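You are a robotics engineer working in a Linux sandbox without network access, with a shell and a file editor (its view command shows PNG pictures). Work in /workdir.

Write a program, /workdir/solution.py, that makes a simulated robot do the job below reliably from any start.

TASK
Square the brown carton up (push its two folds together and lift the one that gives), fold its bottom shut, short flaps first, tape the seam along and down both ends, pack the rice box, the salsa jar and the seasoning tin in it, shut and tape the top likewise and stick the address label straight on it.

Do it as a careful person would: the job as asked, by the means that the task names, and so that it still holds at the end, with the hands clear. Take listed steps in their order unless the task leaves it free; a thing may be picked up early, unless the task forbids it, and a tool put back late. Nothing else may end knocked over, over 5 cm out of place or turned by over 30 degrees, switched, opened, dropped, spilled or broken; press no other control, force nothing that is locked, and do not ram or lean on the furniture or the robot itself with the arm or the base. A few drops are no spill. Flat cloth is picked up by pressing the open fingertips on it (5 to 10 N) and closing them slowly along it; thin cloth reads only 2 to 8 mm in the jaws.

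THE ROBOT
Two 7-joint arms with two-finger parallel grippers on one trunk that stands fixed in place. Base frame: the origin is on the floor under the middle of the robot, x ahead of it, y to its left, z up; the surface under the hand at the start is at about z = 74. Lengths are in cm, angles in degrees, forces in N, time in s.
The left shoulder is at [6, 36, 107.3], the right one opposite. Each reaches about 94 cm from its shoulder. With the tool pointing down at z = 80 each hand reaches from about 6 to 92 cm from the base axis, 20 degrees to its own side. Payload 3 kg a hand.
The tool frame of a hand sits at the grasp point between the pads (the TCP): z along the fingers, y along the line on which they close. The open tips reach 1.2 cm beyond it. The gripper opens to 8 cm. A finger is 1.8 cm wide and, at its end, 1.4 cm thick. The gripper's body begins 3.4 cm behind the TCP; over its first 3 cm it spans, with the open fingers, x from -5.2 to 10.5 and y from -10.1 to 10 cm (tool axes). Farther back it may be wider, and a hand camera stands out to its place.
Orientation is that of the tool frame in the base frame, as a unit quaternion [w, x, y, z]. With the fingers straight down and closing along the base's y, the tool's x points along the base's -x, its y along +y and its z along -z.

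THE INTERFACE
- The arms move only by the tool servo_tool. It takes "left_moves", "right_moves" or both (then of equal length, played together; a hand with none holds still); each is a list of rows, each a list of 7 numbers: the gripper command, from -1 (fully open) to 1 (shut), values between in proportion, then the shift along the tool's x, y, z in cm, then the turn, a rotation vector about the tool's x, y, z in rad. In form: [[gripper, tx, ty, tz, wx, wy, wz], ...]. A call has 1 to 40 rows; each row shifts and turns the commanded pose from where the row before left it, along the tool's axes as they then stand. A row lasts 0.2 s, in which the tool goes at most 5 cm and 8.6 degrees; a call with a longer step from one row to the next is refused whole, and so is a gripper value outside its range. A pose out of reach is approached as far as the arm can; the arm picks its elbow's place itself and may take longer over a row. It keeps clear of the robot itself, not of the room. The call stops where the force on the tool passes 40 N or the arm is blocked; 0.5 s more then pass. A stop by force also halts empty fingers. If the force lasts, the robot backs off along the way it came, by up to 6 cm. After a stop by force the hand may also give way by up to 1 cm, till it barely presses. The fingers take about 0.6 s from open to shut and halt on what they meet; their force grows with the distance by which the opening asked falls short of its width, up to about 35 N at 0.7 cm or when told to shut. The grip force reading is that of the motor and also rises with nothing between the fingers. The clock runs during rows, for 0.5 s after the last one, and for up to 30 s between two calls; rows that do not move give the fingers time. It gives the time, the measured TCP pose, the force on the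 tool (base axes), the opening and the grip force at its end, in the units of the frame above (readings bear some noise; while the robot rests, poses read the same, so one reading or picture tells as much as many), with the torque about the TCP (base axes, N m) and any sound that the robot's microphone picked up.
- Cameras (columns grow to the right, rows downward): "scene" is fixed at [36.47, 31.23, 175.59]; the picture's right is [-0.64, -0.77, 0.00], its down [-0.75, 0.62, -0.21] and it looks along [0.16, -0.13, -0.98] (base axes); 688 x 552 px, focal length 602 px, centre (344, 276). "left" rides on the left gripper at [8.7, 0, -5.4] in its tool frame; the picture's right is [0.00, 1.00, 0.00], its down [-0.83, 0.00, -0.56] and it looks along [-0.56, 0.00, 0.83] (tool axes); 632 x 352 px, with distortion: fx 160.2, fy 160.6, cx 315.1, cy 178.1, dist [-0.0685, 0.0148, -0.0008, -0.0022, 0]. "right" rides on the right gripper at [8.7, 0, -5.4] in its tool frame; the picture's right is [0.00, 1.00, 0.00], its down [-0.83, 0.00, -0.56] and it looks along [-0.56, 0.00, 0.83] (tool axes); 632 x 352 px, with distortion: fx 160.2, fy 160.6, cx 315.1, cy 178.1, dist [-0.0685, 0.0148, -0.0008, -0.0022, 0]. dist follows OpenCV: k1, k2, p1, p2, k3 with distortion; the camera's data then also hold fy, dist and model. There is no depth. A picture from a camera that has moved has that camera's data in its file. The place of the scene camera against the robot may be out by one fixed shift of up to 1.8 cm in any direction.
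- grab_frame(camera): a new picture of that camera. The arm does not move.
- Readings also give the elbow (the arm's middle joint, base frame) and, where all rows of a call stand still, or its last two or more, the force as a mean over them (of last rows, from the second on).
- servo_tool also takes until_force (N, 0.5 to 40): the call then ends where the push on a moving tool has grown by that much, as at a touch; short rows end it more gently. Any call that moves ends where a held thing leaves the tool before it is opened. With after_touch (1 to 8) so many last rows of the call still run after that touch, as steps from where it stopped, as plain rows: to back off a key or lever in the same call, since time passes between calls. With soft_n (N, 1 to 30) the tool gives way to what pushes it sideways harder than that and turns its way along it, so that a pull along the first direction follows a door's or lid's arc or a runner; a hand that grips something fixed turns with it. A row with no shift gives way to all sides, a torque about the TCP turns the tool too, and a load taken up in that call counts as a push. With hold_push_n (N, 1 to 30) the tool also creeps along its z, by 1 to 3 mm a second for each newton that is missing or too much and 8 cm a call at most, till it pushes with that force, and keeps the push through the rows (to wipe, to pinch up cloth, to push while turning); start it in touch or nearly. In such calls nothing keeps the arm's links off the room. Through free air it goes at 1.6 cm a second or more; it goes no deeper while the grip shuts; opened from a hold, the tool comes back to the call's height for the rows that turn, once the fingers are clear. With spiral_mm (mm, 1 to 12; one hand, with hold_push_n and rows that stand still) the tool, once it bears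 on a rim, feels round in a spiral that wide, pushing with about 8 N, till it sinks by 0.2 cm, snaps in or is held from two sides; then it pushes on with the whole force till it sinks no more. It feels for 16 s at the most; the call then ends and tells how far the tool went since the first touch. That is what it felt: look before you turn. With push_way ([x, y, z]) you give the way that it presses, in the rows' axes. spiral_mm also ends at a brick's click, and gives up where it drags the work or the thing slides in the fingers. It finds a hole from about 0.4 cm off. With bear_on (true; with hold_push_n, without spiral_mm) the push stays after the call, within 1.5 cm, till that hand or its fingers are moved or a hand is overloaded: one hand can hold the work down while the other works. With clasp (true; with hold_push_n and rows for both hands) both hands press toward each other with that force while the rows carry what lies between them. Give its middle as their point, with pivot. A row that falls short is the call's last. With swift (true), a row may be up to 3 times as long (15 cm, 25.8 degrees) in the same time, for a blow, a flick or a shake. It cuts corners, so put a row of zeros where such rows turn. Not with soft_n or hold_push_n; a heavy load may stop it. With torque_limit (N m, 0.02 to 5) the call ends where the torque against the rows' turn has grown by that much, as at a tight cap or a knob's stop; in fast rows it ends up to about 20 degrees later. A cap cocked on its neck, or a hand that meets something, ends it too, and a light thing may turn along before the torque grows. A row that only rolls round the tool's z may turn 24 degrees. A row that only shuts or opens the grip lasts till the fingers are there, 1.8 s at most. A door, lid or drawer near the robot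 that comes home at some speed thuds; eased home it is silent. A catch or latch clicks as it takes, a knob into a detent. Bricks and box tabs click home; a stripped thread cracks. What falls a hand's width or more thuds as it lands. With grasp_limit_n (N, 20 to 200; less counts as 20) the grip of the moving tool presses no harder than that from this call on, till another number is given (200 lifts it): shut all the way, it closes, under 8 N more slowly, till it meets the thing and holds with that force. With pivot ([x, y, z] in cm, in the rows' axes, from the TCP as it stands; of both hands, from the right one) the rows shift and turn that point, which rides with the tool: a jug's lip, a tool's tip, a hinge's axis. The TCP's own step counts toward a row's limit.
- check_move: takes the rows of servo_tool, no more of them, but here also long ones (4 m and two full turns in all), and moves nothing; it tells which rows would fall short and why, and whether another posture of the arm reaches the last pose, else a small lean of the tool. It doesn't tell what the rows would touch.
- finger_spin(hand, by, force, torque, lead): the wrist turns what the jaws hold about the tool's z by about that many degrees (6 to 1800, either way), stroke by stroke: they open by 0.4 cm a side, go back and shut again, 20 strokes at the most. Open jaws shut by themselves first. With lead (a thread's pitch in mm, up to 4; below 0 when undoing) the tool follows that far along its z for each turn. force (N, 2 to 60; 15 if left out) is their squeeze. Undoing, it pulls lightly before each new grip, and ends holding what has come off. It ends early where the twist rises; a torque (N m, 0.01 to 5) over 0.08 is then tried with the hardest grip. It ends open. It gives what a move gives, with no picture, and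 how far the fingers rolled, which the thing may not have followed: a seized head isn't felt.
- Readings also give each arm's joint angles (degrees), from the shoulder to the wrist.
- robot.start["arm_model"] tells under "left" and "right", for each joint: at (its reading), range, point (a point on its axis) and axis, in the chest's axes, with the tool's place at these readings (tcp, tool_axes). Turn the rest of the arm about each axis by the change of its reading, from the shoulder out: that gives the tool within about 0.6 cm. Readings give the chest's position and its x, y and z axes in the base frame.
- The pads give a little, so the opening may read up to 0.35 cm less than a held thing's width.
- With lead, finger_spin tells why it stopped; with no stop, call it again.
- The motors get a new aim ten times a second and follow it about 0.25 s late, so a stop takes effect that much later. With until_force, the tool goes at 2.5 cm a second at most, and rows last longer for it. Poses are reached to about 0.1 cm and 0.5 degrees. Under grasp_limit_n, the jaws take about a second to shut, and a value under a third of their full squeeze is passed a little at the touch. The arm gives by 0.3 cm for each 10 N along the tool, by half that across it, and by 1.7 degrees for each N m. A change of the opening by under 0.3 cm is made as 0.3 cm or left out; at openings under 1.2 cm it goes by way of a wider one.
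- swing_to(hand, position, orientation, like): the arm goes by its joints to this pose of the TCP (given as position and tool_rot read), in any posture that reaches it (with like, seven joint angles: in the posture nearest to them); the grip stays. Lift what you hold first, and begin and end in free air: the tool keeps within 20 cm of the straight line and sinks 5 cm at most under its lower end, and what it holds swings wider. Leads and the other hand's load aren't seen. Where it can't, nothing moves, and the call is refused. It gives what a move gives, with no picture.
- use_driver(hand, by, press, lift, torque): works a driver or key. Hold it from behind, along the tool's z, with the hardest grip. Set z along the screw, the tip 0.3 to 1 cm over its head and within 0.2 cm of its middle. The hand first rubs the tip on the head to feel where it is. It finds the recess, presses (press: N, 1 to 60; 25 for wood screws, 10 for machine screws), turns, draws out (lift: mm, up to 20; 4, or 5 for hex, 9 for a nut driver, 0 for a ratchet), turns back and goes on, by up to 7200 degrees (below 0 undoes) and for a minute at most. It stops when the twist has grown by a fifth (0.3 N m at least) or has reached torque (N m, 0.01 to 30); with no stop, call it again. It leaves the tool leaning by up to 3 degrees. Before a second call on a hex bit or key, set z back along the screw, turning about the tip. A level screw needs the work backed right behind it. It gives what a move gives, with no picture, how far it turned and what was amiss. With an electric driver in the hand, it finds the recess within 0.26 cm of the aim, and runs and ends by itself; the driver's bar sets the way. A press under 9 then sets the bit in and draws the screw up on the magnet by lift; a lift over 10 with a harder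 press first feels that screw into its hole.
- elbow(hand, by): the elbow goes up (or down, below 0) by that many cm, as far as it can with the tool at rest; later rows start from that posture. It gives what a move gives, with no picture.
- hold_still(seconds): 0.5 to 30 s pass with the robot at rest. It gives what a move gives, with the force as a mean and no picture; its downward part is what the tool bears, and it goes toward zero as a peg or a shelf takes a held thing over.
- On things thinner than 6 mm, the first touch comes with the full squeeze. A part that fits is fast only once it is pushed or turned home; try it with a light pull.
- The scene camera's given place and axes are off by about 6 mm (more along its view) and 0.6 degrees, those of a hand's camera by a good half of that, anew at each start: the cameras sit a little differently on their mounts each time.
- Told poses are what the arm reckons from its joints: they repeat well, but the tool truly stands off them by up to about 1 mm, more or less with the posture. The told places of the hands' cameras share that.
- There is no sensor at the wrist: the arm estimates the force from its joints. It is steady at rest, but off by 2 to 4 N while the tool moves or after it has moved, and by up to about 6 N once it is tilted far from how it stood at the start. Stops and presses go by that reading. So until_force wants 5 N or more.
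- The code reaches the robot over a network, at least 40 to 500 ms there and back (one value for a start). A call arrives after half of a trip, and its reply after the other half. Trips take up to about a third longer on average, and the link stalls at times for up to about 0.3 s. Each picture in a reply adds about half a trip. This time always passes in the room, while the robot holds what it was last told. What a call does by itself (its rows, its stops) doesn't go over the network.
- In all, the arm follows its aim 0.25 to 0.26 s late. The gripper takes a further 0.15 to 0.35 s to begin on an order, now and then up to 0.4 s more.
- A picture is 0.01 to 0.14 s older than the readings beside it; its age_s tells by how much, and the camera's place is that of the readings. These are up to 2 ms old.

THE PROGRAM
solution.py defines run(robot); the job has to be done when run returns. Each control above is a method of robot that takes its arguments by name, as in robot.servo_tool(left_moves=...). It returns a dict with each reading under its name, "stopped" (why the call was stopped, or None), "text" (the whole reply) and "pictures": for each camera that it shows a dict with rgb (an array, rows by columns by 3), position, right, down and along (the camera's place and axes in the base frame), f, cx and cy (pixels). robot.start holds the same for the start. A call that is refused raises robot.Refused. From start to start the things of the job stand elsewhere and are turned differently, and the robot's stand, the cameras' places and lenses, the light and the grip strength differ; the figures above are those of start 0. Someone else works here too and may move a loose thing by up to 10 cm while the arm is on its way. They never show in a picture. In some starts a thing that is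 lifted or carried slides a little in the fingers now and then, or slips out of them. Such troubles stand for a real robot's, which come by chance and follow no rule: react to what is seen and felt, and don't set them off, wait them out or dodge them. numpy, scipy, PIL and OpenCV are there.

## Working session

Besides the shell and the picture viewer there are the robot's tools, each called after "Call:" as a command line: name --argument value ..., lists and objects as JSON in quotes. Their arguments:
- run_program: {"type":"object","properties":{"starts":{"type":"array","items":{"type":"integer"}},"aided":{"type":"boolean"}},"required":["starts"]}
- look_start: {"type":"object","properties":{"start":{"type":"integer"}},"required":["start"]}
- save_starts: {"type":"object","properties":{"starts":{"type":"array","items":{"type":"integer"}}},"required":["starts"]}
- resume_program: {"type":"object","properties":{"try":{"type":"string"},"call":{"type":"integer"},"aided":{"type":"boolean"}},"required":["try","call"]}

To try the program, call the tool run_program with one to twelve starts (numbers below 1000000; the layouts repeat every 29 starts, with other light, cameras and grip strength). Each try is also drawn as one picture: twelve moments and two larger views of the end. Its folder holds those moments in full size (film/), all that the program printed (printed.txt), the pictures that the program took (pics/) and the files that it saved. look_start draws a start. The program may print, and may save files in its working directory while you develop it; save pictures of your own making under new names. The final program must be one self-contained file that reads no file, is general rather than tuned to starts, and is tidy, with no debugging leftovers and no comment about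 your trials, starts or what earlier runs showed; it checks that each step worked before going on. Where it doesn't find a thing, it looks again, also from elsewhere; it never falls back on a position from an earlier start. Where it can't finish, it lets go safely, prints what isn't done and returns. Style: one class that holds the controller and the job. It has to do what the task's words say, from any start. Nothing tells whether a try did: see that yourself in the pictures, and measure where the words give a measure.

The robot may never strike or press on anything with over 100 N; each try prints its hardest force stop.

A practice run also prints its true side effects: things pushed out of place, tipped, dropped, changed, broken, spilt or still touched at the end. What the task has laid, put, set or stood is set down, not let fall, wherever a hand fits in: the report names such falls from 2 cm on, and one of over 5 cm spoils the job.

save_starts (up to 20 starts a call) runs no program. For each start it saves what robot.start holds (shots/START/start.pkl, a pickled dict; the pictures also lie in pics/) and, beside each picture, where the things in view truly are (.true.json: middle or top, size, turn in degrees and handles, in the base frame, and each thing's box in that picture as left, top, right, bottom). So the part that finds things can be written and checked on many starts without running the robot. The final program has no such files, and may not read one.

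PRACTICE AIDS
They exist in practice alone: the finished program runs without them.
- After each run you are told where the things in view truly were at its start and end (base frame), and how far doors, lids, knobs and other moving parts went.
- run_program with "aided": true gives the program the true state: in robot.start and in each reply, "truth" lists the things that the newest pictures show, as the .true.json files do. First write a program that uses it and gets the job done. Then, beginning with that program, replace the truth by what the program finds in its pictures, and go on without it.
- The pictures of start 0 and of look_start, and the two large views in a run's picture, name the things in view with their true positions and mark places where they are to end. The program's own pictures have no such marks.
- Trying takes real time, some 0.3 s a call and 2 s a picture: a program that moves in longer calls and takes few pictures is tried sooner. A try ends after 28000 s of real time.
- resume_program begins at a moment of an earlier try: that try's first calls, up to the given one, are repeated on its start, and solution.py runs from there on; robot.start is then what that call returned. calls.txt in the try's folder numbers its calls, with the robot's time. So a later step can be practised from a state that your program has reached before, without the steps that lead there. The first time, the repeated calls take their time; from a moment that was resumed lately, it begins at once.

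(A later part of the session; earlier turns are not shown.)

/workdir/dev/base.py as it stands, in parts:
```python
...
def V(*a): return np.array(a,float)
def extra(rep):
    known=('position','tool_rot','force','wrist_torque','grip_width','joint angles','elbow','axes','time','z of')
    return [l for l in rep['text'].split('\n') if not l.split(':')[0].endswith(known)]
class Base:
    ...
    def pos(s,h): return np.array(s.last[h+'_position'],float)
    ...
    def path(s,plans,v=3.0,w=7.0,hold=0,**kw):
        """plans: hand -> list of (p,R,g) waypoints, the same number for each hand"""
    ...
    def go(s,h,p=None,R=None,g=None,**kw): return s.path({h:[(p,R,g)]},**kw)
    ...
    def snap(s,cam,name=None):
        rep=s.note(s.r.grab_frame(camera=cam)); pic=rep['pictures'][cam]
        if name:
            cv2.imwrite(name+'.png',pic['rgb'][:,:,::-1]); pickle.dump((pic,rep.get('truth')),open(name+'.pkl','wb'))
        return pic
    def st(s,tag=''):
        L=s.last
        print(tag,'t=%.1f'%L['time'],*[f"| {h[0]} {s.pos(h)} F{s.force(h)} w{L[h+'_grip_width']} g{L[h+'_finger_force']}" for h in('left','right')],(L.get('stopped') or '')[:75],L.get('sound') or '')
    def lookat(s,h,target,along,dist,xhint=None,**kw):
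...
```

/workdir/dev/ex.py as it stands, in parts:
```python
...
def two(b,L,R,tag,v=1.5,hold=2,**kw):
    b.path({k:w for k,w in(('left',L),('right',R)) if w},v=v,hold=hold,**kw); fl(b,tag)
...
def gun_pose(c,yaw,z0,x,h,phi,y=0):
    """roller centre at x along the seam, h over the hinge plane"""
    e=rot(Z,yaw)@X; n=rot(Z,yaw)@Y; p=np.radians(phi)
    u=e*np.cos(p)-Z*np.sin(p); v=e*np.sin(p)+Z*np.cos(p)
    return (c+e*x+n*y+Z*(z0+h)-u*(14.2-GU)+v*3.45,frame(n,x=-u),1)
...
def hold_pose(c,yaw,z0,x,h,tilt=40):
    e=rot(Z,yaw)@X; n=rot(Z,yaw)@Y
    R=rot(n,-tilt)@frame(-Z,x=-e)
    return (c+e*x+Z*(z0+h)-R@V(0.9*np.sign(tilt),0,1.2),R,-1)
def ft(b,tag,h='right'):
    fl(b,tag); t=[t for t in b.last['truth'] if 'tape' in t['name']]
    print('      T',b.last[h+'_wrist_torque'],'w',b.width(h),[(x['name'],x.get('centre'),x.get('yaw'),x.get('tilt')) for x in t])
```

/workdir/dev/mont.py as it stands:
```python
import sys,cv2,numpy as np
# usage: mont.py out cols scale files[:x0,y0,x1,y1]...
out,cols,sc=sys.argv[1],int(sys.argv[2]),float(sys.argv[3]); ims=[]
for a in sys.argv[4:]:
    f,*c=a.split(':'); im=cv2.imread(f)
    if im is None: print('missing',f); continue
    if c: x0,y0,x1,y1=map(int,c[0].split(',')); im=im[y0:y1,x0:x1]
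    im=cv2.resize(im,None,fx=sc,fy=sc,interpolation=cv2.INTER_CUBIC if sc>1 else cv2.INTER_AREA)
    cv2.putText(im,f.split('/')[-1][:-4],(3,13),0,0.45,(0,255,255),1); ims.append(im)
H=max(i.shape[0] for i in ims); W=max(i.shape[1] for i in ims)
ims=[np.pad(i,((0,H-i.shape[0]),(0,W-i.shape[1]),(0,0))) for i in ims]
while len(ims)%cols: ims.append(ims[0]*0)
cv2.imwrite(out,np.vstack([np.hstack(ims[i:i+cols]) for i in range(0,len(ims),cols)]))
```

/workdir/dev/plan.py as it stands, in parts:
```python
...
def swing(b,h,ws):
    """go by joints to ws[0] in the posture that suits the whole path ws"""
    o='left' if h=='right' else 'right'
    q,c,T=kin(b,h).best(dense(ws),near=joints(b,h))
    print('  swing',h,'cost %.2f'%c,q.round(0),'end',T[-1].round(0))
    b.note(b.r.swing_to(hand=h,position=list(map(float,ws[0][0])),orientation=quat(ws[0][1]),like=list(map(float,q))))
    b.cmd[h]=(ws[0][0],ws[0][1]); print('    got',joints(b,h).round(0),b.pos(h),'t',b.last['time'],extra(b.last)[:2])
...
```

Call:
resume_program --try "025_start28" --call 60 --aided true

```text
start 28: the program ran to its end; ended at 174 s after 17 calls; force stops 0; side effects: parcel gun is still touched; picture: runs/026_start28/film.png
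truly, at the start (base frame, cm): brown carton middle [51.5, 24.0, 74.2], turned -90.0 degrees; rice box middle [50.7, 58.5, 77.6], turned -49.0 degrees; brown carton inside top [47.0, 24.0, 82.3], turned -90.0 degrees; salsa jar middle [41.0, -9.8, 77.5], turned -90.0 degrees; seasoning tin middle [65.2, 42.9, 77.7], turned -22.0 degrees; address label middle [62.0, 53.0, 81.5], turned -90.0 degrees; brown carton back wall middle [51.5, 8.0, 75.1], turned to 178.0 degrees (shut 90.0, open 0.0); brown carton back bottom flap middle [42.4, 8.0, 75.1], turned to 0.0 degrees (shut 90.0, open 0.0); brown carton back top flap middle [60.6, 8.0, 75.1], turned to 0.0 degrees (shut 90.0, open 0.0); brown carton front bottom flap middle [42.4, 24.0, 74.2], turned to 0.0 degrees (shut 90.0, open 0.0); brown carton left wall middle [51.5, 27.5, 74.8], turned to 2.0 degrees (shut 90.0, open 0.0); brown carton left bottom flap middle [42.7, 27.5, 74.8], turned to 0.0 degrees (shut 90.0, open 0.0); label feeder middle [64.6, 53.0, 77.7], turned -90.0 degrees; brown carton front top flap middle [60.6, 24.0, 74.2], turned to 0.0 degrees (shut 90.0, open 0.0); brown carton left top flap middle [60.2, 27.5, 74.8], turned to 0.0 degrees (shut 90.0, open 0.0); red tape gun middle [55.4, -18.1, 76.9], turned 10.0 degrees
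truly, at the end (base frame, cm): brown carton middle [54.1, 16.4, 87.1], turned -172.0 degrees; rice box middle [50.7, 58.5, 77.6], turned -49.0 degrees; brown carton inside top [55.2, 8.3, 91.6], turned -172.0 degrees; salsa jar middle [41.0, -9.8, 77.5], turned -90.0 degrees; seasoning tin middle [65.2, 42.9, 77.7], turned -22.0 degrees; address label middle [62.0, 53.0, 81.5], turned -90.0 degrees; red tape gun middle [57.0, 8.3, 107.6], turned 166.0 degrees; brown carton front bottom flap middle [54.6, 12.3, 92.2], turned to 90.3 degrees (shut 90.0, open 0.0); brown carton left bottom flap middle [62.4, 9.4, 91.8], turned to 90.1 degrees (shut 90.0, open 0.0); brown carton left wall middle [66.4, 9.8, 87.1], turned to 87.6 degrees (shut 90.0, open 0.0); brown carton back bottom flap middle [55.1, 4.1, 92.2], turned to 90.3 degrees (shut 90.0, open 0.0); brown carton front top flap middle [54.1, 16.3, 78.0], turned to 1.1 degrees (shut 90.0, open 0.0); brown carton right bottom flap middle [47.3, 7.0, 91.8], turned to 90.0 degrees (shut 90.0, open 0.0); brown carton left top flap middle [66.4, 9.8, 78.4], turned to 0.0 degrees (shut 90.0, open 0.0); brown carton right wall middle [43.3, 6.6, 87.1], turned to 87.6 degrees (shut 90.0, open 0.0); label feeder middle [64.6, 53.0, 77.7], turned -90.0 degrees
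truly, parts that move: brown carton back wall turns from 90 (shut) to 0 (open) degrees: 178 at the start, 92.4 to 178 on the way, 92.4 at the end; brown carton back bottom flap turns from 90 (shut) to 0 (open) degrees: 0 at the start, 0 to 90.3 on the way, 90.3 at the end; brown carton back top flap turns from 90 (shut) to 0 (open) degrees: 0 at the start, 0 to 0.9 on the way, 0.7 at the end; brown carton front bottom flap turns from 90 (shut) to 0 (open) degrees: 0 at the start, 0 to 90.3 on the way, 90.3 at the end; brown carton left wall turns from 90 (shut) to 0 (open) degrees: 2 at the start, 2 to 87.6 on the way, 87.6 at the end; brown carton left bottom flap turns from 90 (shut) to 0 (open) degrees: 0 at the start, 0 to 90.1 on the way, 90.1 at the end; brown carton front top flap turns from 90 (shut) to 0 (open) degrees: 0 at the start, 0 to 1.2 on the way, 1.1 at the end; brown carton left top flap turns from 90 (shut) to 0 (open) degrees: 0 at the start, 0 to 0 on the way, 0 at the end
held t154 L [ 0.7 -0.5 14.6] R [ 6.6  2.9 -2.3] baB90 baT1 frB90 frT1 leB90 leW88 ([54.1, 16.3, 87.1], -172.0, 90)  
up t155 L [ 1.3 -1.4 15.3] R [ 5.2  2.8 -3.8] baB90 baT1 frB90 frT1 leB90 leW88 ([54.1, 16.3, 87.1], -172.0, 90)  
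      T [-0.14, -0.83, 0.12] w 2.21 [('red tape gun', [72.5, 10.3, 103.9], 19.0, 90)]
up t157 L [ 0.3 -1.5 15.8] R [ 5.9  2.9 -4.1] baB90 baT1 frB90 frT1 leB90 leW88 ([54.1, 16.3, 87.2], -172.0, 90)  
      T [-0.03, -0.79, 0.22] w 2.21 [('red tape gun', [72.5, 10.3, 106.1], 17.0, 90)]
corner t160 L [ 1.7 -1.6 15. ] R [1.6 1.7 5.2] baB90 baT1 frB90 frT1 leB90 leW88 ([54.1, 16.4, 87.1], -172.0, 90)  
      T [-0.26, 0.15, 0.22] w 2.19 [('red tape gun', [70.3, 10.2, 107.6], 153.0, 90)]
top t162 L [ 1.7 -1.4 15.1] R [2.5 1.8 6.8] baB90 baT1 frB90 frT1 leB90 leW88 ([54.1, 16.4, 87.1], -172.0, 90)  
      T [-0.34, 0.15, 0.26] w 2.19 [('red tape gun', [64.9, 9.4, 107.6], 154.0, 90)]
top t165 L [ 1.5 -1.4 15. ] R [2.2 2.1 8.7] baB90 frB90 frT1 leB90 riB90 ([54.1, 16.4, 87.1], -172.0, 90)  
      T [-0.24, 0.07, 0.15] w 2.19 [('red tape gun', [57.0, 8.3, 107.6], 156.0, 90)]
let go t168 L [ 2.7 -1.5 -0.7] R [2.1 2.1 8.7] baB90 frB90 frT1 leB90 leW88 ([54.1, 16.4, 87.1], -172.0, 90)  
away t170 L [ 2.5 -1.1 -1.3] R [1.1 1.6 8.9] baB90 frB90 frT1 leB90 leW88 ([54.1, 16.4, 87.1], -172.0, 90)  
  swing left cost 0.25 [-19.  24.   9. 128.  86.  91.  29.] end [-19.  24.   9. 128.  86.  91.  29.]
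    got [-19.  24.   9. 127.  86.  91.  30.] [58.1  24.35 96.7 ] t 173.6 []
```

```bash
cd /workdir && R=runs/026_start28; python3 dev/mont.py pics/m.png 3 1.6 $R/s2.png:230,0,530,260 $R/s4.png:230,0,530,260 $R/s5.png:230,0,530,260 $R/l5.png:160,0,460,260 $R/r4.png:160,92,460,352
```

```text
(no output)
```

View /workdir/pics/m.png

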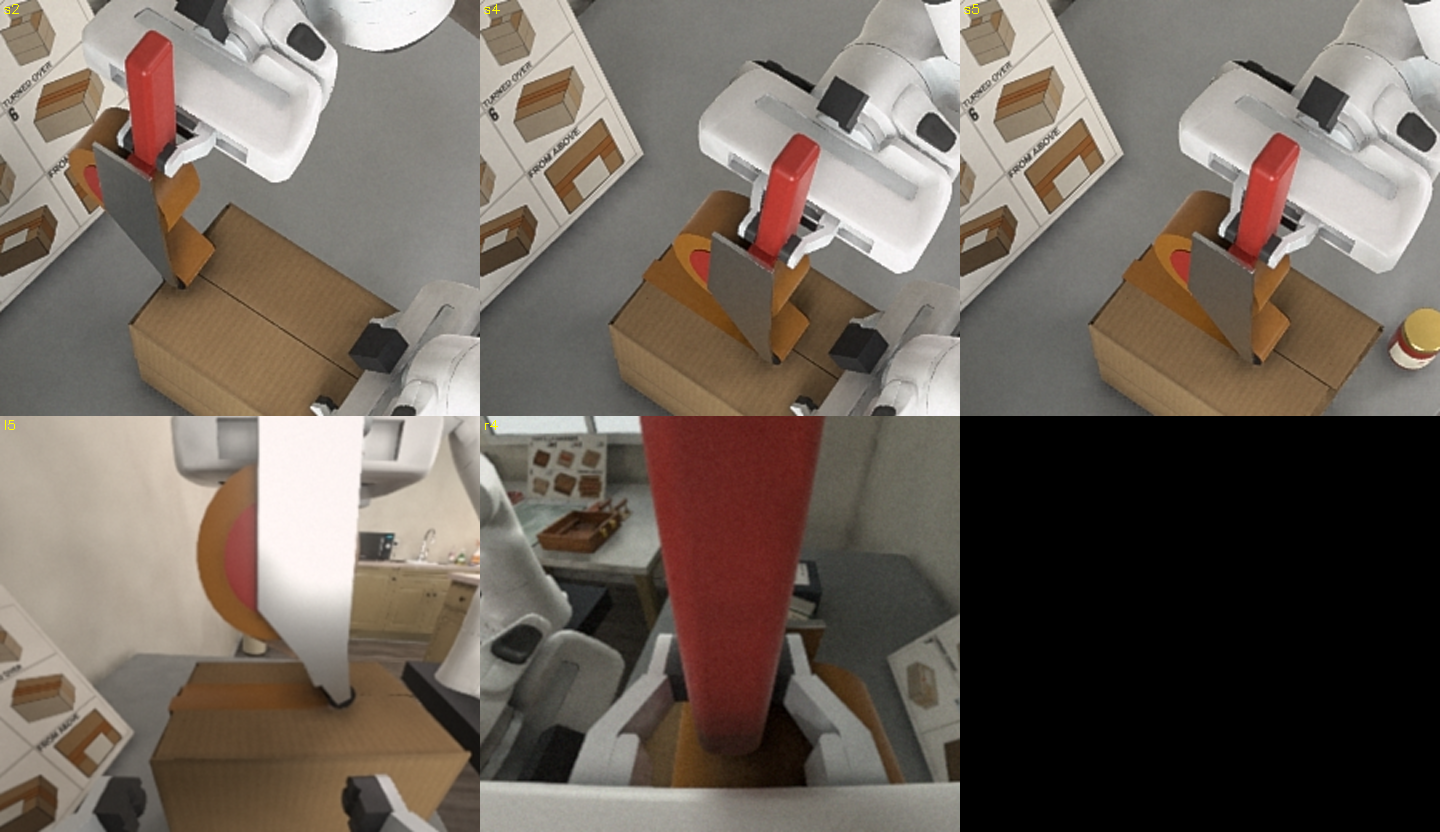

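```bash
cd /workdir && tail -3 runs/026_start28/calls.txt | tr '\n' ';'
cat > solution.py <<'EOF'
import sys; sys.path.insert(0,'/workdir/dev')
from ex import *
from plan import *
def run(robot):
    b=Base(robot); b.g={'left':-1.0,'right':1.0}
    B=(V(54.9,8.25,0),8,92.2)
    G=lambda *a: gun_pose(*B,*a); H=lambda *a: hold_pose(*B,*a)
    b.cmd['right']=G(-3,1.0,90)[:2]
    def gg(pts,tag,v=1.0):
        b.path({'right':[G(*p) for p in pts]},v=v,hold=2,w=5); ft(b,tag)
    gg([(-4,1.0,75),(-5,1.0,60),(-6,.9,45),(-7,.8,30),(-8,.7,20)],'tilted')
    b.go('left',b.pos('left')+V(0,3,10))
    b.swing('left',[H(7,10,0),H(7,0,0)])
    two(b,[H(7,2,0),H(7,-0.3,0)],None,'held')
    gg([(-11.3,.7,20)],'edge'); gg([(-12.1,0.3,20),(-12.5,-0.5,20),(-12.6,-1.5,20)],'corner',v=0.5)
    gg([(-12.6,-7,20)],'down'); b.snap('scene','s1')
    for phi in(35,45,50,55,60,66,72):
        p=np.radians(phi); gg([(-11.5-max(1.1,-1.2*np.cos(p)+2.6*np.sin(p)),-7,phi)],phi)
    b.snap('scene','s2')
    gg([(-15,-7,72)],'back');b.snap('scene','s3')
    gg([(-19,-6,72)],'back');b.snap('scene','s4')
EOF
```

```text
75 170.5 s grab_frame;76 173.6 s swing_to;77 173.8 s grab_frame;
```

Call:
resume_program --try "026_start28" --call 77 --aided true

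```text
start 28: the program ran to its end; ended at 206 s after 16 calls; force stops 1, the hardest at 53 N; side effects: parcel back bottom is still touched; parcel front bottom is still touched; parcel gun is still touched; picture: runs/027_start28/film.png
truly, at the start (base frame, cm): brown carton middle [51.5, 24.0, 74.2], turned -90.0 degrees; rice box middle [50.7, 58.5, 77.6], turned -49.0 degrees; brown carton inside top [47.0, 24.0, 82.3], turned -90.0 degrees; salsa jar middle [41.0, -9.8, 77.5], turned -90.0 degrees; seasoning tin middle [65.2, 42.9, 77.7], turned -22.0 degrees; address label middle [62.0, 53.0, 81.5], turned -90.0 degrees; brown carton back wall middle [51.5, 8.0, 75.1], turned to 178.0 degrees (shut 90.0, open 0.0); brown carton back bottom flap middle [42.4, 8.0, 75.1], turned to 0.0 degrees (shut 90.0, open 0.0); brown carton back top flap middle [60.6, 8.0, 75.1], turned to 0.0 degrees (shut 90.0, open 0.0); brown carton front bottom flap middle [42.4, 24.0, 74.2], turned to 0.0 degrees (shut 90.0, open 0.0); brown carton left wall middle [51.5, 27.5, 74.8], turned to 2.0 degrees (shut 90.0, open 0.0); brown carton left bottom flap middle [42.7, 27.5, 74.8], turned to 0.0 degrees (shut 90.0, open 0.0); label feeder middle [64.6, 53.0, 77.7], turned -90.0 degrees; brown carton front top flap middle [60.6, 24.0, 74.2], turned to 0.0 degrees (shut 90.0, open 0.0); brown carton left top flap middle [60.2, 27.5, 74.8], turned to 0.0 degrees (shut 90.0, open 0.0); red tape gun middle [55.4, -18.1, 76.9], turned 10.0 degrees
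truly, at the end (base frame, cm): brown carton middle [54.0, 16.5, 87.1], turned -172.0 degrees; rice box middle [50.7, 58.5, 77.6], turned -49.0 degrees; brown carton inside top [55.2, 8.4, 91.6], turned -172.0 degrees; seasoning tin middle [65.2, 42.9, 77.7], turned -22.0 degrees; address label middle [62.0, 53.0, 81.5], turned -90.0 degrees; brown carton left bottom flap middle [62.4, 9.6, 91.8], turned to 90.7 degrees (shut 90.0, open 0.0); red tape gun middle [42.4, 6.7, 104.2], turned 12.0 degrees; brown carton left wall middle [66.4, 10.0, 87.1], turned to 87.6 degrees (shut 90.0, open 0.0); brown carton front bottom flap middle [54.6, 12.5, 92.2], turned to 90.3 degrees (shut 90.0, open 0.0); brown carton back bottom flap middle [55.1, 4.3, 92.2], turned to 90.4 degrees (shut 90.0, open 0.0); brown carton right bottom flap middle [47.3, 7.2, 91.7], turned to 91.9 degrees (shut 90.0, open 0.0); brown carton left top flap middle [66.4, 10.0, 78.4], turned to 0.0 degrees (shut 90.0, open 0.0); brown carton right wall middle [43.3, 6.8, 87.1], turned to 87.6 degrees (shut 90.0, open 0.0); brown carton front top flap middle [54.1, 16.4, 78.0], turned to 2.4 degrees (shut 90.0, open 0.0); brown carton right top flap middle [43.3, 6.8, 78.4], turned to 0.7 degrees (shut 90.0, open 0.0); leaflet middle [92.9, 16.0, 87.3], turned -90.0 degrees
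truly, parts that move: brown carton back wall turns from 90 (shut) to 0 (open) degrees: 178 at the start, 92.4 to 178 on the way, 92.4 at the end; brown carton back bottom flap turns from 90 (shut) to 0 (open) degrees: 0 at the start, 0 to 90.4 on the way, 90.4 at the end; brown carton back top flap turns from 90 (shut) to 0 (open) degrees: 0 at the start, 0 to 0 on the way, 0 at the end; brown carton front bottom flap turns from 90 (shut) to 0 (open) degrees: 0 at the start, 0 to 90.3 on the way, 90.3 at the end; brown carton left wall turns from 90 (shut) to 0 (open) degrees: 2 at the start, 2 to 87.6 on the way, 87.6 at the end; brown carton left bottom flap turns from 90 (shut) to 0 (open) degrees: 0 at the start, 0 to 90.8 on the way, 90.7 at the end; brown carton front top flap turns from 90 (shut) to 0 (open) degrees: 0 at the start, 0 to 2.4 on the way, 2.4 at the end; brown carton left top flap turns from 90 (shut) to 0 (open) degrees: 0 at the start, 0 to 0 on the way, 0 at the end
35.6, 5.2, 102.8], 8.0, 90)]
  swing left cost 0.35 [ -4.  16.  32. 106. -10.  61.  40.] end [ -2.  24.  29. 111. -15.  49.  44.]
    got [ -1.  16.  29. 105.  -9.  61.  40.] [ 61.86   9.22 103.44] t 185.3 []
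held t188 L [1.2 0.3 8.3] R [0.3 1.6 4.2] baB90 frB90 frT1 leB90 leW88 riB90 riT1 ([54.1, 16.3, 87.1], -172.0, 90)  
edge t190 L [1.3 0.4 8.4] R [0.6 1.7 3.7] baB90 frB90 frT1 leB90 leW88 riB90 riT1 ([54.1, 16.3, 87.1], -172.0, 90)  
      T [-0.2, -0.74, 0.22] w 2.21 [('red tape gun', [32.3, 4.7, 102.8], 8.0, 90)]
corner t192 L [1.2 0.4 8.2] R [0.3 2.6 5.9] baB90 frB90 frT1 leB90 leW88 riB90 riT1 ([54.1, 16.3, 87.1], -172.0, 90)  
      T [-0.11, -1.21, 0.16] w 2.4 [('red tape gun', [31.0, 4.6, 101.3], 8.0, 90)]
down t195 L [1.2 0.5 7.9] R [0.2 1.5 7.8] baB90 frB90 frT1 leB90 leW88 riB90 riT1 ([54.1, 16.3, 87.1], -172.0, 90)  
      T [0.0, -1.72, 0.23] w 3.1 [('red tape gun', [30.8, 4.6, 97.1], 8.0, 90)]
35 t197 L [1.4 0.4 7.8] R [-0.3  1.4  8.2] baB90 frB90 frT1 leB90 leW88 riB90 riT1 ([54.1, 16.3, 87.1], -172.0, 90)  
      T [0.04, -1.93, 0.09] w 3.28 [('red tape gun', [34.2, 5.1, 100.0], 9.0, 90)]
45 t199 L [1.5 0.3 7.7] R [ 1.3  3.5 11. ] baB90 frB90 frT1 leB90 leW88 riB90 riT1 ([54.1, 16.3, 87.1], -172.0, 90)  
      T [-0.15, -2.01, 0.3] w 3.44 [('red tape gun', [36.9, 5.5, 101.6], 9.0, 90)]
50 t200 L [1.6 0.5 7.7] R [-1.7  1.8 13.6] baB90 frB90 frT1 leB90 leW88 riB90 riT1 ([54.1, 16.3, 87.1], -172.0, 90)  
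      T [0.05, -2.45, 0.07] w 3.52 [('red tape gun', [38.2, 5.7, 102.2], 9.0, 90)]
55 t202 L [1.7 0.7 7.7] R [-1.7  0.6 17.8] baB90 frB90 frT1 leB90 leW88 riB90 riT1 ([54.1, 16.4, 87.1], -172.0, 90)  
      T [-0.2, -2.92, 0.05] w 3.6 [('red tape gun', [39.4, 5.9, 102.8], 10.0, 91)]
60 t203 L [1.7 1.4 7.6] R [-1.9  0.2 21. ] baB90 frB90 frT1 leB90 leW88 riB90 riT1 ([54.1, 16.4, 87.1], -172.0, 90)  
      T [-0.05, -3.53, -0.05] w 3.76 [('red tape gun', [40.8, 6.2, 103.3], 11.0, 92)]
66 t205 L [5.4 2.2 7.3] R [-13.8  -2.2  30.5] baB90 frB90 frT2 leB91 leW88 riB90 riT1 ([54.1, 16.5, 87.1], -172.0, 90)  
      T [0.02, -4.22, -0.27] w 3.86 [('red tape gun', [42.1, 6.5, 103.8], 12.0, 93)]
STOP t=205.7 | l [62.18  9.42 93.61] F[ 4.7 -1.1  1.3] w7.98 g0.0 | r [ 37.37   6.13 104.81] F[-0.6  0.9 10.5] w3.57 g31.7 stopped in row 2 (right hand): the force on the tool passed its limit at 53 
stopped in row 2 (right hand): the force on the tool passed its limit at 53 N (the readings are from after the stop); the commanded pose is now the measured one
```

```bash
cd /workdir && R=runs/027_start28; head -3 $R/printed.txt; python3 dev/mont.py pics/m.png 2 1.8 $R/s1.png:280,60,688,360 $R/stop.png:280,60,688,360; tail -17 $R/calls.txt | tr '\n' ';'
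```

```text
tilted t180 L [ 1.8 -1.9 -3.4] R [0.  1.6 3.7] baB90 frB90 frT1 leB90 leW88 riB90 riT1 ([54.1, 16.4, 87.1], -172.0, 90)  
      T [-0.21, -0.88, 0.16] w 2.21 [('red tape gun', [35.6, 5.2, 102.8], 8.0, 90)]
  swing left cost 0.35 [ -4.  16.  32. 106. -10.  61.  40.] end [ -2.  24.  29. 111. -15.  49.  44.]
77 173.8 s grab_frame;78 180.5 s servo_tool;79 182.2 s servo_tool;80 185.3 s swing_to;81 187.9 s servo_tool;82 189.8 s servo_tool;83 192.3 s servo_tool;84 194.6 s servo_tool;85 194.7 s grab_frame;86 196.9 s servo_tool;87 198.8 s servo_tool;88 200.3 s servo_tool;89 201.7 s servo_tool;90 203.2 s servo_tool;91 204.7 s servo_tool;92 205.7 s servo_tool;93 205.9 s grab_frame;
```

View /workdir/pics/m.png

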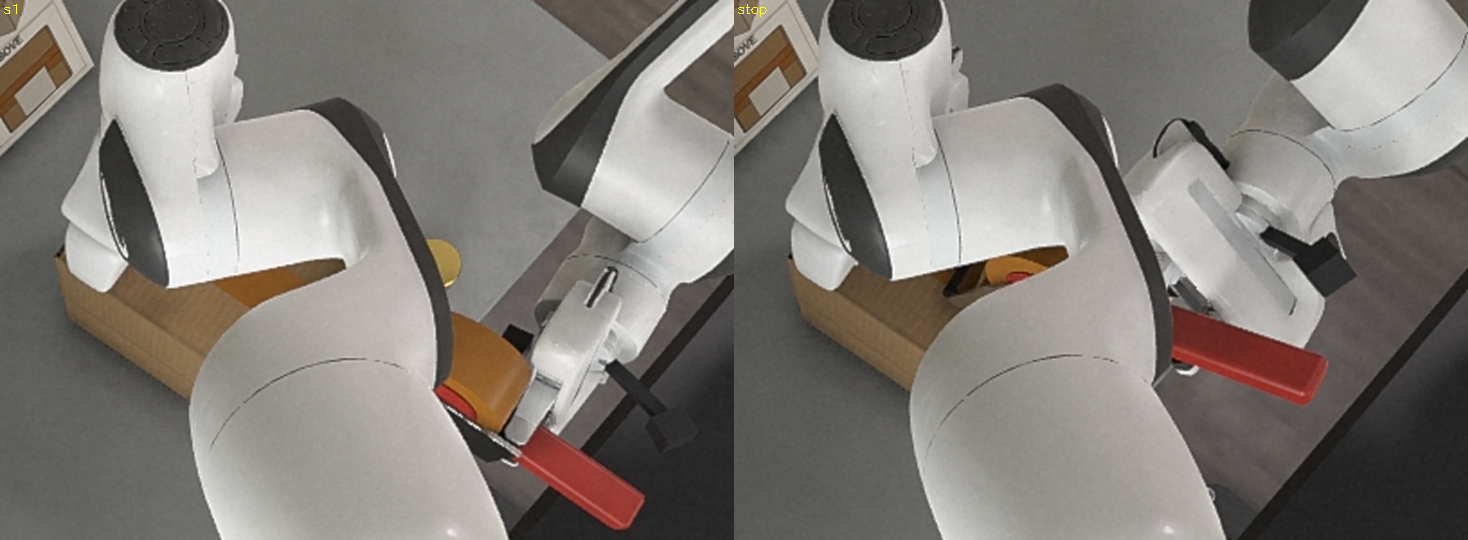

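```bash
cd /workdir
cat > solution.py <<'EOF'
import sys; sys.path.insert(0,'/workdir/dev')
from ex import *
from plan import *
def run(robot):
    b=Base(robot); b.g={'left':-1.0,'right':1.0}
    B=(V(54.9,8.25,0),8,92.2)
    G=lambda *a: gun_pose(*B,*a); H=lambda *a: hold_pose(*B,*a)
    b.cmd['right']=G(-3,1.0,90)[:2]
    def gg(pts,tag,v=1.0):
        b.path({'right':[G(*p) for p in pts]},v=v,hold=2,w=5); ft(b,tag)
    gg([(-4,1.0,75),(-5,1.0,60),(-6,.9,45),(-7,.85,32)],'tilted')
    b.go('left',b.pos('left')+V(0,3,10))
    b.swing('left',[H(7,10,0),H(7,0,0)])
    two(b,[H(7,2,0),H(7,-0.4,0)],None,'held')
    gg([(-11.5,.85,32)],'edge'); gg([(-12.6,0.85,32),(-13.2,0.2,32),(-13.2,-1,32),(-12.6,-1.3,32)],'corner',v=0.5)
    gg([(-12.6,-7,32)],'down'); b.snap('scene','s1')
    for phi in(42,48,54,60,66,72):
        p=np.radians(phi); gg([(-11.5-max(1.1,-1.2*np.cos(p)+2.6*np.sin(p)),-7,phi)],phi)
    b.snap('scene','s2')
    gg([(-15,-7,72)],'back')
    gg([(-19,-6,72)],'back')
    two(b,[H(7,10,0)],None,'up',v=3)
    p,R=b.lookat('left',V(42,7,88),V(0.3,-0.8,-0.4),22,xhint=-Z)
    b.swing('left',[(p,R)]); b.snap('left','l5'); b.snap('scene','s4')
EOF
```

```text
(no output)
```

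Call:
resume_program --try "026_start28" --call 77 --aided true

```text
start 28: the program ran to its end; ended at 212 s after 21 calls; force stops 1, the hardest at 40 N; side effects: parcel front bottom is still touched; parcel gun is still touched; picture: runs/028_start28/film.png
truly, at the start (base frame, cm): brown carton middle [51.5, 24.0, 74.2], turned -90.0 degrees; rice box middle [50.7, 58.5, 77.6], turned -49.0 degrees; brown carton inside top [47.0, 24.0, 82.3], turned -90.0 degrees; salsa jar middle [41.0, -9.8, 77.5], turned -90.0 degrees; seasoning tin middle [65.2, 42.9, 77.7], turned -22.0 degrees; address label middle [62.0, 53.0, 81.5], turned -90.0 degrees; brown carton back wall middle [51.5, 8.0, 75.1], turned to 178.0 degrees (shut 90.0, open 0.0); brown carton back bottom flap middle [42.4, 8.0, 75.1], turned to 0.0 degrees (shut 90.0, open 0.0); brown carton back top flap middle [60.6, 8.0, 75.1], turned to 0.0 degrees (shut 90.0, open 0.0); brown carton front bottom flap middle [42.4, 24.0, 74.2], turned to 0.0 degrees (shut 90.0, open 0.0); brown carton left wall middle [51.5, 27.5, 74.8], turned to 2.0 degrees (shut 90.0, open 0.0); brown carton left bottom flap middle [42.7, 27.5, 74.8], turned to 0.0 degrees (shut 90.0, open 0.0); label feeder middle [64.6, 53.0, 77.7], turned -90.0 degrees; brown carton front top flap middle [60.6, 24.0, 74.2], turned to 0.0 degrees (shut 90.0, open 0.0); brown carton left top flap middle [60.2, 27.5, 74.8], turned to 0.0 degrees (shut 90.0, open 0.0); red tape gun middle [55.4, -18.1, 76.9], turned 10.0 degrees
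truly, at the end (base frame, cm): brown carton middle [55.5, 16.9, 87.1], turned -170.0 degrees; rice box middle [50.7, 58.5, 77.6], turned -49.0 degrees; brown carton inside top [57.0, 8.8, 91.6], turned -170.0 degrees; salsa jar middle [41.0, -9.8, 77.5], turned -90.0 degrees; seasoning tin middle [65.2, 42.9, 77.7], turned -22.0 degrees; address label middle [62.0, 53.0, 81.5], turned -90.0 degrees; brown carton front bottom flap middle [56.3, 12.9, 92.2], turned to 90.4 degrees (shut 90.0, open 0.0); red tape gun middle [36.7, 5.2, 101.3], turned 0.0 degrees; brown carton right bottom flap middle [49.2, 7.2, 91.8], turned to 90.8 degrees (shut 90.0, open 0.0); brown carton left bottom flap middle [64.2, 10.3, 91.8], turned to 91.0 degrees (shut 90.0, open 0.0); brown carton back bottom flap middle [57.1, 4.7, 92.2], turned to 90.3 degrees (shut 90.0, open 0.0); brown carton right wall middle [45.2, 6.7, 87.1], turned to 87.6 degrees (shut 90.0, open 0.0); brown carton front top flap middle [55.6, 16.7, 78.0], turned to 1.7 degrees (shut 90.0, open 0.0); brown carton back wall middle [57.8, 0.6, 87.1], turned to 92.4 degrees (shut 90.0, open 0.0); leaflet middle [92.9, 16.0, 87.3], turned -90.0 degrees; label feeder middle [64.6, 53.0, 77.7], turned -90.0 degrees
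truly, parts that move: brown carton back wall turns from 90 (shut) to 0 (open) degrees: 178 at the start, 92.4 to 178 on the way, 92.4 at the end; brown carton back bottom flap turns from 90 (shut) to 0 (open) degrees: 0 at the start, 0 to 90.3 on the way, 90.3 at the end; brown carton back top flap turns from 90 (shut) to 0 (open) degrees: 0 at the start, 0 to 0 on the way, 0 at the end; brown carton front bottom flap turns from 90 (shut) to 0 (open) degrees: 0 at the start, 0 to 90.4 on the way, 90.4 at the end; brown carton left wall turns from 90 (shut) to 0 (open) degrees: 2 at the start, 2 to 87.6 on the way, 87.6 at the end; brown carton left bottom flap turns from 90 (shut) to 0 (open) degrees: 0 at the start, 0 to 91 on the way, 91 at the end; brown carton front top flap turns from 90 (shut) to 0 (open) degrees: 0 at the start, -0.4 to 1.7 on the way, 1.7 at the end; brown carton left top flap turns from 90 (shut) to 0 (open) degrees: 0 at the start, 0 to 0 on the way, 0 at the end
8, -0.88, 0.4] w 2.21 [('red tape gun', [34.4, 5.0, 105.1], 8.0, 90)]
corner t192 L [ 1.4 -0.8 11.1] R [-4.5  1.7 -2.5] baB90 frB90 leB90 leW88 riB90 ([54.1, 16.2, 87.1], -172.0, 90)  
      T [-0.37, 0.73, -0.03] w 2.21 [('red tape gun', [33.1, 4.9, 102.6], 8.0, 90)]
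down t194 L [ 1.4 -0.6 11.1] R [-2.8  2.6 -2. ] baB90 frB90 leB90 leW88 riB90 ([54.1, 16.2, 87.1], -172.0, 90)  
      T [-0.36, 0.6, 0.28] w 2.21 [('red tape gun', [33.1, 4.8, 96.9], 8.0, 90)]
42 t197 L [ 1.3 -0.5 11.2] R [-3.4  2.3 -2.4] baB90 frB90 leB90 leW88 riB90 ([54.1, 16.2, 87.1], -172.0, 90)  
      T [-0.27, 0.63, 0.08] w 2.21 [('red tape gun', [35.3, 5.1, 98.3], 8.0, 90)]
48 t198 L [ 6.2 -0.5 10. ] R [-7.7  1.5  1.6] baB90 frB90 leB90 leW88 riB90 ([54.2, 16.2, 87.1], -171.0, 90)  
      T [-0.47, 0.47, -0.02] w 2.21 [('red tape gun', [36.5, 5.3, 99.1], 7.0, 90)]
54 t200 L [7.2 0.5 9.6] R [-13.8   0.2   4.3] baB90 frB90 frT1 leB90 leW88 riB90 ([54.3, 16.2, 87.1], -171.0, 90)  
      T [-0.3, 0.72, -0.19] w 2.22 [('red tape gun', [37.5, 5.5, 99.7], 6.0, 89)]
60 t201 L [7.1 0.3 8.7] R [-12.4   0.    5.7] baB90 frB90 leB90 leW88 riB90 ([54.8, 16.2, 87.1], -171.0, 90)  
      T [-0.35, 0.56, 0.06] w 2.22 [('red tape gun', [38.7, 5.7, 100.1], 6.0, 89)]
66 t202 L [7.1 0.2 8.1] R [-14.4   0.9  12.4] baB90 frB90 leB90 leW88 riB90 ([55.1, 16.2, 87.1], -170.0, 90)  
      T [-0.29, 0.56, 0.13] w 2.26 [('red tape gun', [39.9, 6.0, 100.6], 3.0, 88)]
72 t204 L [7.6 0.  9.8] R [-15.2  -0.3  17.5] baB90 frB90 leB90 leW88 riB90 ([55.6, 16.2, 87.1], -169.0, 90)  
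      T [-0.5, 0.55, 0.08] w 2.26 [('red tape gun', [41.1, 6.1, 100.8], -1.0, 88)]
back t206 L [ 5.9  0.2 10.9] R [-1.5  2.8  0.8] baB90 frB90 leB90 leW88 riB90 ([55.6, 16.2, 87.1], -169.0, 90)  
      T [-0.17, 0.07, 0.3] w 2.21 [('red tape gun', [40.5, 5.8, 100.4], 0.0, 88)]
back t208 L [ 4.4  0.3 11.4] R [ 2.4  1.4 -2.3] baB90 frB90 leB90 leW88 riB90 ([55.6, 16.2, 87.1], -169.0, 90)  
      T [-0.24, 0.01, 0.4] w 2.19 [('red tape gun', [36.7, 5.2, 101.3], 0.0, 88)]
up t210 L [ 0.8 -0.7  0.1] R [ 1.4  1.9 -2.3] baB90 frB90 leB90 leW88 riB90 ([55.5, 16.2, 87.1], -169.0, 90)  
  swing left cost 0.96 [-71.  38.  53. 163.  88.  70.  -6.] end [-71.  38.  53. 163.  88.  70.  -6.]
    got [-16.  20.  35. 117.  10.  62.  30.] [55.27 15.02 93.26] t 211.3 ['stops so far: 1, the hardest at 40 N', 'stopped (left hand): the force on the tool passed its limit at 40 N (the readings are from after the stop); the commanded pose is now the measured one']
```

```bash
cd /workdir && R=runs/028_start28; python3 dev/mont.py pics/m.png 3 1.2 $R/s2.png:280,60,688,360 $R/s4.png:280,60,688,360 $R/l5.png:112,26,520,326; tail -22 $R/calls.txt | tr '\n' ';'; ls $R/film
```

```text
77 173.8 s grab_frame;78 179.7 s servo_tool;79 181.2 s servo_tool;80 184.3 s swing_to;81 187.0 s servo_tool;82 189.1 s servo_tool;83 192.2 s servo_tool;84 194.4 s servo_tool;85 194.6 s grab_frame;86 196.6 s servo_tool;87 198.1 s servo_tool;88 199.5 s servo_tool;89 201.0 s servo_tool;90 202.5 s servo_tool;91 203.9 s servo_tool;92 204.1 s grab_frame;93 205.7 s servo_tool;94 207.8 s servo_tool;95 209.6 s servo_tool;96 211.3 s swing_to;97 211.5 s grab_frame;98 211.8 s grab_frame;00_174s.png
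01_184s.png
02_184s.png
03_194s.png
04_194s.png
05_195s.png
06_195s.png
07_204s.png
08_204s.png
09_212s.png
10_212s.png
11_212s.png
```

View /workdir/runs/028_start28/film.png

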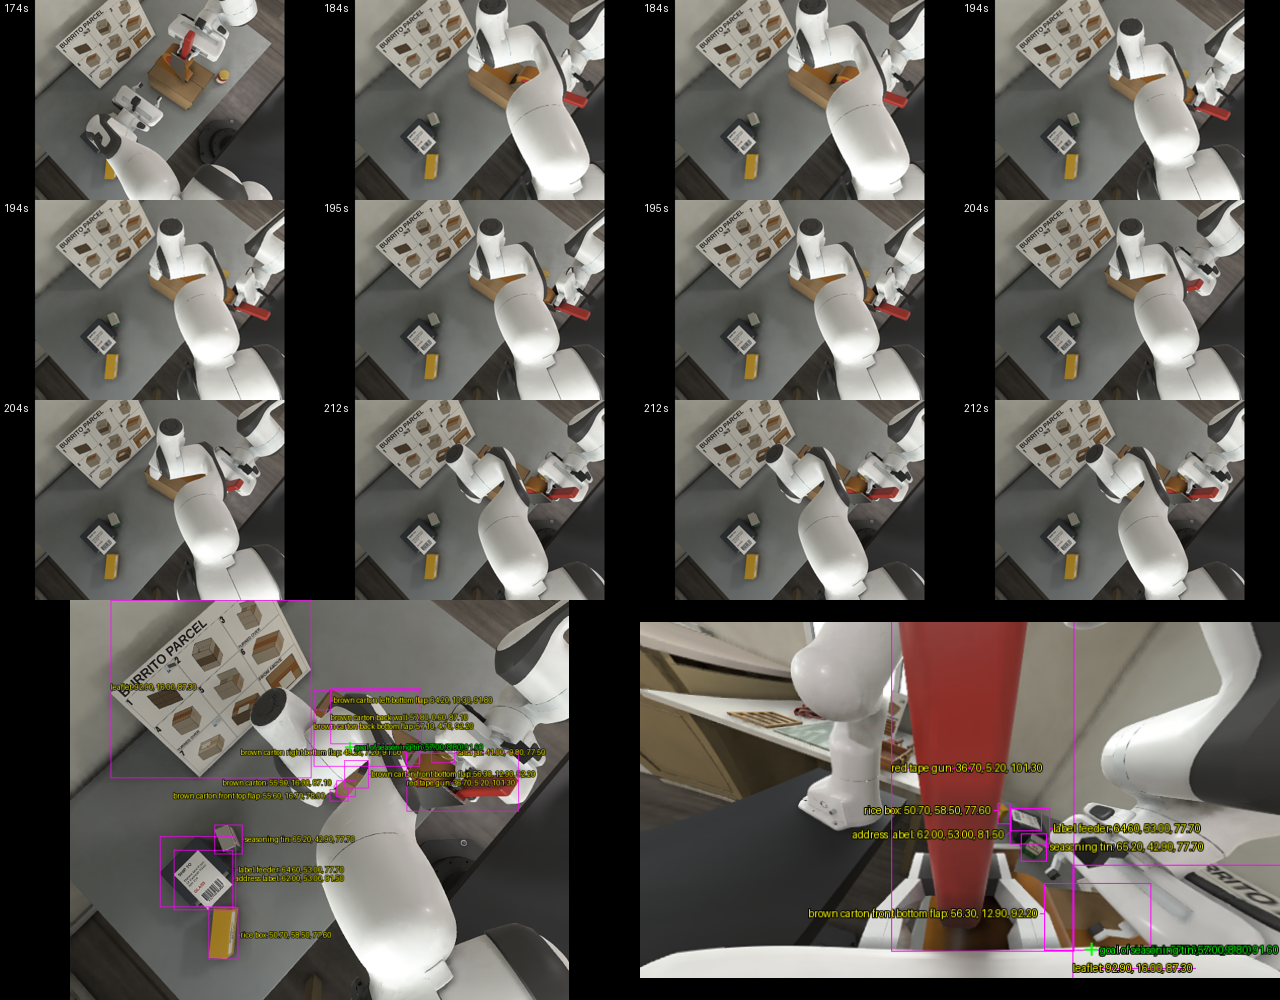

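```bash
cd /workdir && cat > solution.py <<'EOF'
import sys; sys.path.insert(0,'/workdir/dev')
from ex import *
from plan import *
def run(robot):
    b=Base(robot); b.g={'left':-1.0,'right':1.0}
    b.go('left',b.pos('left')+V(-5,25,8))
    p,R=b.lookat('left',V(42,7,88),V(0.1,-0.9,-0.3),22,xhint=-Z)
    b.swing('left',[(p+Z*15+Y*6,R),(p,R)]); b.go('left',p); b.snap('left','l5'); b.snap('scene','s4')
    b.go('right',b.pos('right')+V(-5,-1,0),hold=2); b.st(); b.snap('left','l6')
EOF
```

```text
(no output)
```

Call:
resume_program --try "028_start28" --call 95

```text
start 28: the program ran to its end; ended at 219 s after 7 calls; force stops 0; side effects: parcel gun is still touched; picture: runs/029_start28/film.png
truly, at the start (base frame, cm): brown carton middle [51.5, 24.0, 74.2], turned -90.0 degrees; rice box middle [50.7, 58.5, 77.6], turned -49.0 degrees; brown carton inside top [47.0, 24.0, 82.3], turned -90.0 degrees; salsa jar middle [41.0, -9.8, 77.5], turned -90.0 degrees; seasoning tin middle [65.2, 42.9, 77.7], turned -22.0 degrees; address label middle [62.0, 53.0, 81.5], turned -90.0 degrees; brown carton back wall middle [51.5, 8.0, 75.1], turned to 178.0 degrees (shut 90.0, open 0.0); brown carton back bottom flap middle [42.4, 8.0, 75.1], turned to 0.0 degrees (shut 90.0, open 0.0); brown carton back top flap middle [60.6, 8.0, 75.1], turned to 0.0 degrees (shut 90.0, open 0.0); brown carton front bottom flap middle [42.4, 24.0, 74.2], turned to 0.0 degrees (shut 90.0, open 0.0); brown carton left wall middle [51.5, 27.5, 74.8], turned to 2.0 degrees (shut 90.0, open 0.0); brown carton left bottom flap middle [42.7, 27.5, 74.8], turned to 0.0 degrees (shut 90.0, open 0.0); label feeder middle [64.6, 53.0, 77.7], turned -90.0 degrees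; brown carton front top flap middle [60.6, 24.0, 74.2], turned to 0.0 degrees (shut 90.0, open 0.0); brown carton left top flap middle [60.2, 27.5, 74.8], turned to 0.0 degrees (shut 90.0, open 0.0); red tape gun middle [55.4, -18.1, 76.9], turned 10.0 degrees
truly, at the end (base frame, cm): brown carton middle [55.5, 16.2, 87.1], turned -169.0 degrees; rice box middle [50.7, 58.5, 77.6], turned -49.0 degrees; brown carton inside top [57.0, 8.1, 91.6], turned -169.0 degrees; salsa jar middle [41.0, -9.8, 77.5], turned -90.0 degrees; seasoning tin middle [65.2, 42.9, 77.7], turned -22.0 degrees; address label middle [62.0, 53.0, 81.5], turned -90.0 degrees; red tape gun middle [31.6, 4.2, 101.3], turned 0.0 degrees; brown carton right wall middle [45.2, 5.9, 87.1], turned to 87.6 degrees (shut 90.0, open 0.0); brown carton right bottom flap middle [49.2, 6.5, 91.8], turned to 90.0 degrees (shut 90.0, open 0.0); brown carton right top flap middle [45.2, 6.0, 78.4], turned to 0.7 degrees (shut 90.0, open 0.0); brown carton front bottom flap middle [56.3, 12.2, 92.2], turned to 90.3 degrees (shut 90.0, open 0.0); brown carton front top flap middle [55.5, 16.2, 78.0], turned to -0.4 degrees (shut 90.0, open 0.0); brown carton back bottom flap middle [57.1, 4.0, 92.2], turned to 90.3 degrees (shut 90.0, open 0.0); brown carton left bottom flap middle [64.2, 9.6, 91.8], turned to 90.0 degrees (shut 90.0, open 0.0); brown carton back wall middle [57.9, 0.0, 87.1], turned to 92.4 degrees (shut 90.0, open 0.0); brown carton left wall middle [68.2, 10.2, 87.1], turned to 87.6 degrees (shut 90.0, open 0.0)
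truly, parts that move: brown carton back wall turns from 90 (shut) to 0 (open) degrees: 178 at the start, 92.4 to 178 on the way, 92.4 at the end; brown carton back bottom flap turns from 90 (shut) to 0 (open) degrees: 0 at the start, 0 to 90.3 on the way, 90.3 at the end; brown carton back top flap turns from 90 (shut) to 0 (open) degrees: 0 at the start, 0 to 0 on the way, 0 at the end; brown carton front bottom flap turns from 90 (shut) to 0 (open) degrees: 0 at the start, 0 to 90.3 on the way, 90.3 at the end; brown carton left wall turns from 90 (shut) to 0 (open) degrees: 2 at the start, 2 to 87.6 on the way, 87.6 at the end; brown carton left bottom flap turns from 90 (shut) to 0 (open) degrees: 0 at the start, 0 to 90.2 on the way, 90 at the end; brown carton front top flap turns from 90 (shut) to 0 (open) degrees: 0 at the start, -0.4 to 1.1 on the way, -0.4 at the end; brown carton left top flap turns from 90 (shut) to 0 (open) degrees: 0 at the start, 0 to 0 on the way, 0 at the end
  swing left cost 0.39 [ -7.   4. -16. 156.  81. 111.  21.] end [ -2.  34.  -8. 146.  87. 111.  -0.]
    got [ -7.   4. -15. 156.  81. 111.  21.] [ 40.5   26.22 102.98] t 214.8 []
 t=218.7 | l [40.51 20.22 88.05] F[ 2.5 -1.4 -3.4] w8.0 g0.1 | r [ 28.7    4.27 104.58] F[ 1.2  1.9 -3.3] w2.19 g31.7
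```

```bash
cd /workdir && R=runs/029_start28; python3 dev/mont.py pics/m.png 2 2 $R/l5.png:140,0,500,260 $R/l6.png:140,0,500,260
```

```text
(no output)
```

View /workdir/pics/m.png

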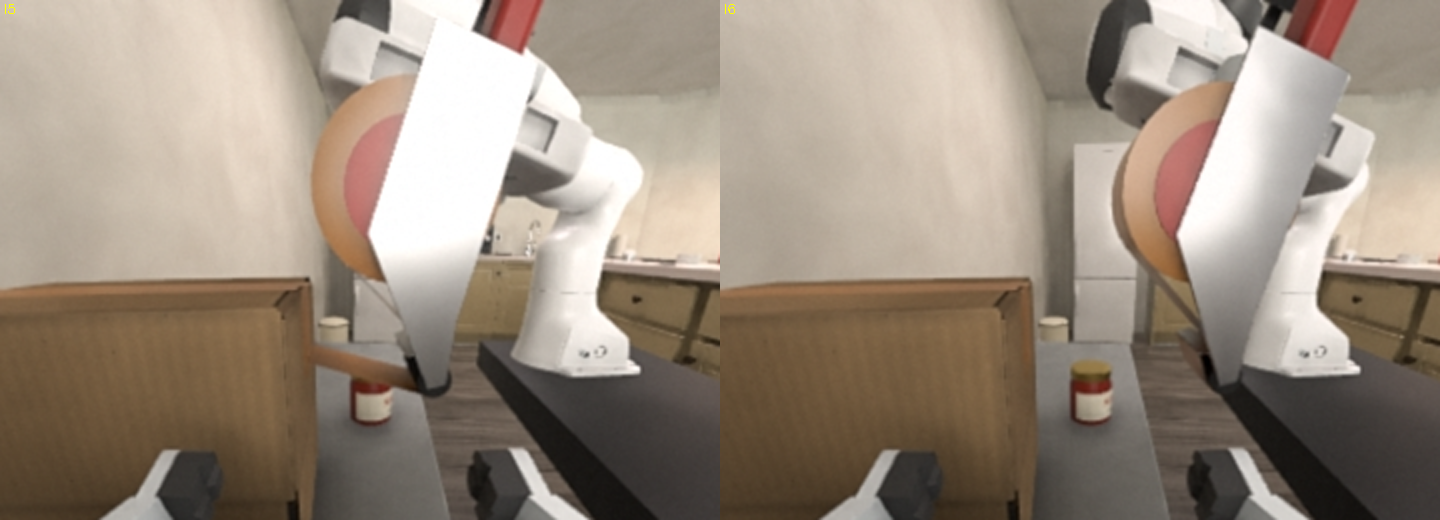

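```bash
cd /workdir && tail -8 runs/029_start28/calls.txt | tr '\n' ';'; cat > solution.py <<'EOF'
import sys; sys.path.insert(0,'/workdir/dev')
from ex import *
from plan import *
def run(robot):
    b=Base(robot); b.g={'left':-1.0,'right':1.0}
    for k in range(5):
        r=b.go('right',b.cmd['right'][0]+V(-1,-0.2,0),hold=1); b.st(k); print(extra(r)); b.snap('left','k%d'%k)
    b.go('right',b.pos('right')+V(0,-25,8))
    p,R=b.lookat('left',V(45,6,88),V(0.8,-0.4,-0.4),19,xhint=-Z)
    b.go('left',b.pos('left')+Z*15)
    b.swing('left',[(p+Z*12,R),(p,R)]); b.go('left',p); b.snap('left','near')
    b.go('left',p+Z*20)
    p,R=b.lookat('left',V(68,10,88),V(-0.45,-0.6,-0.6),19,xhint=-Z)
    b.go('left',V(65,25,118))
    b.swing('left',[(p+Z*15,R),(p,R)]); b.go('left',p); b.snap('left','far')
EOF
```

```text
95 209.6 s servo_tool;96 212.1 s servo_tool;97 214.8 s swing_to;98 216.7 s servo_tool;99 216.8 s grab_frame;100 217.1 s grab_frame;101 218.7 s servo_tool;102 218.9 s grab_frame;
```

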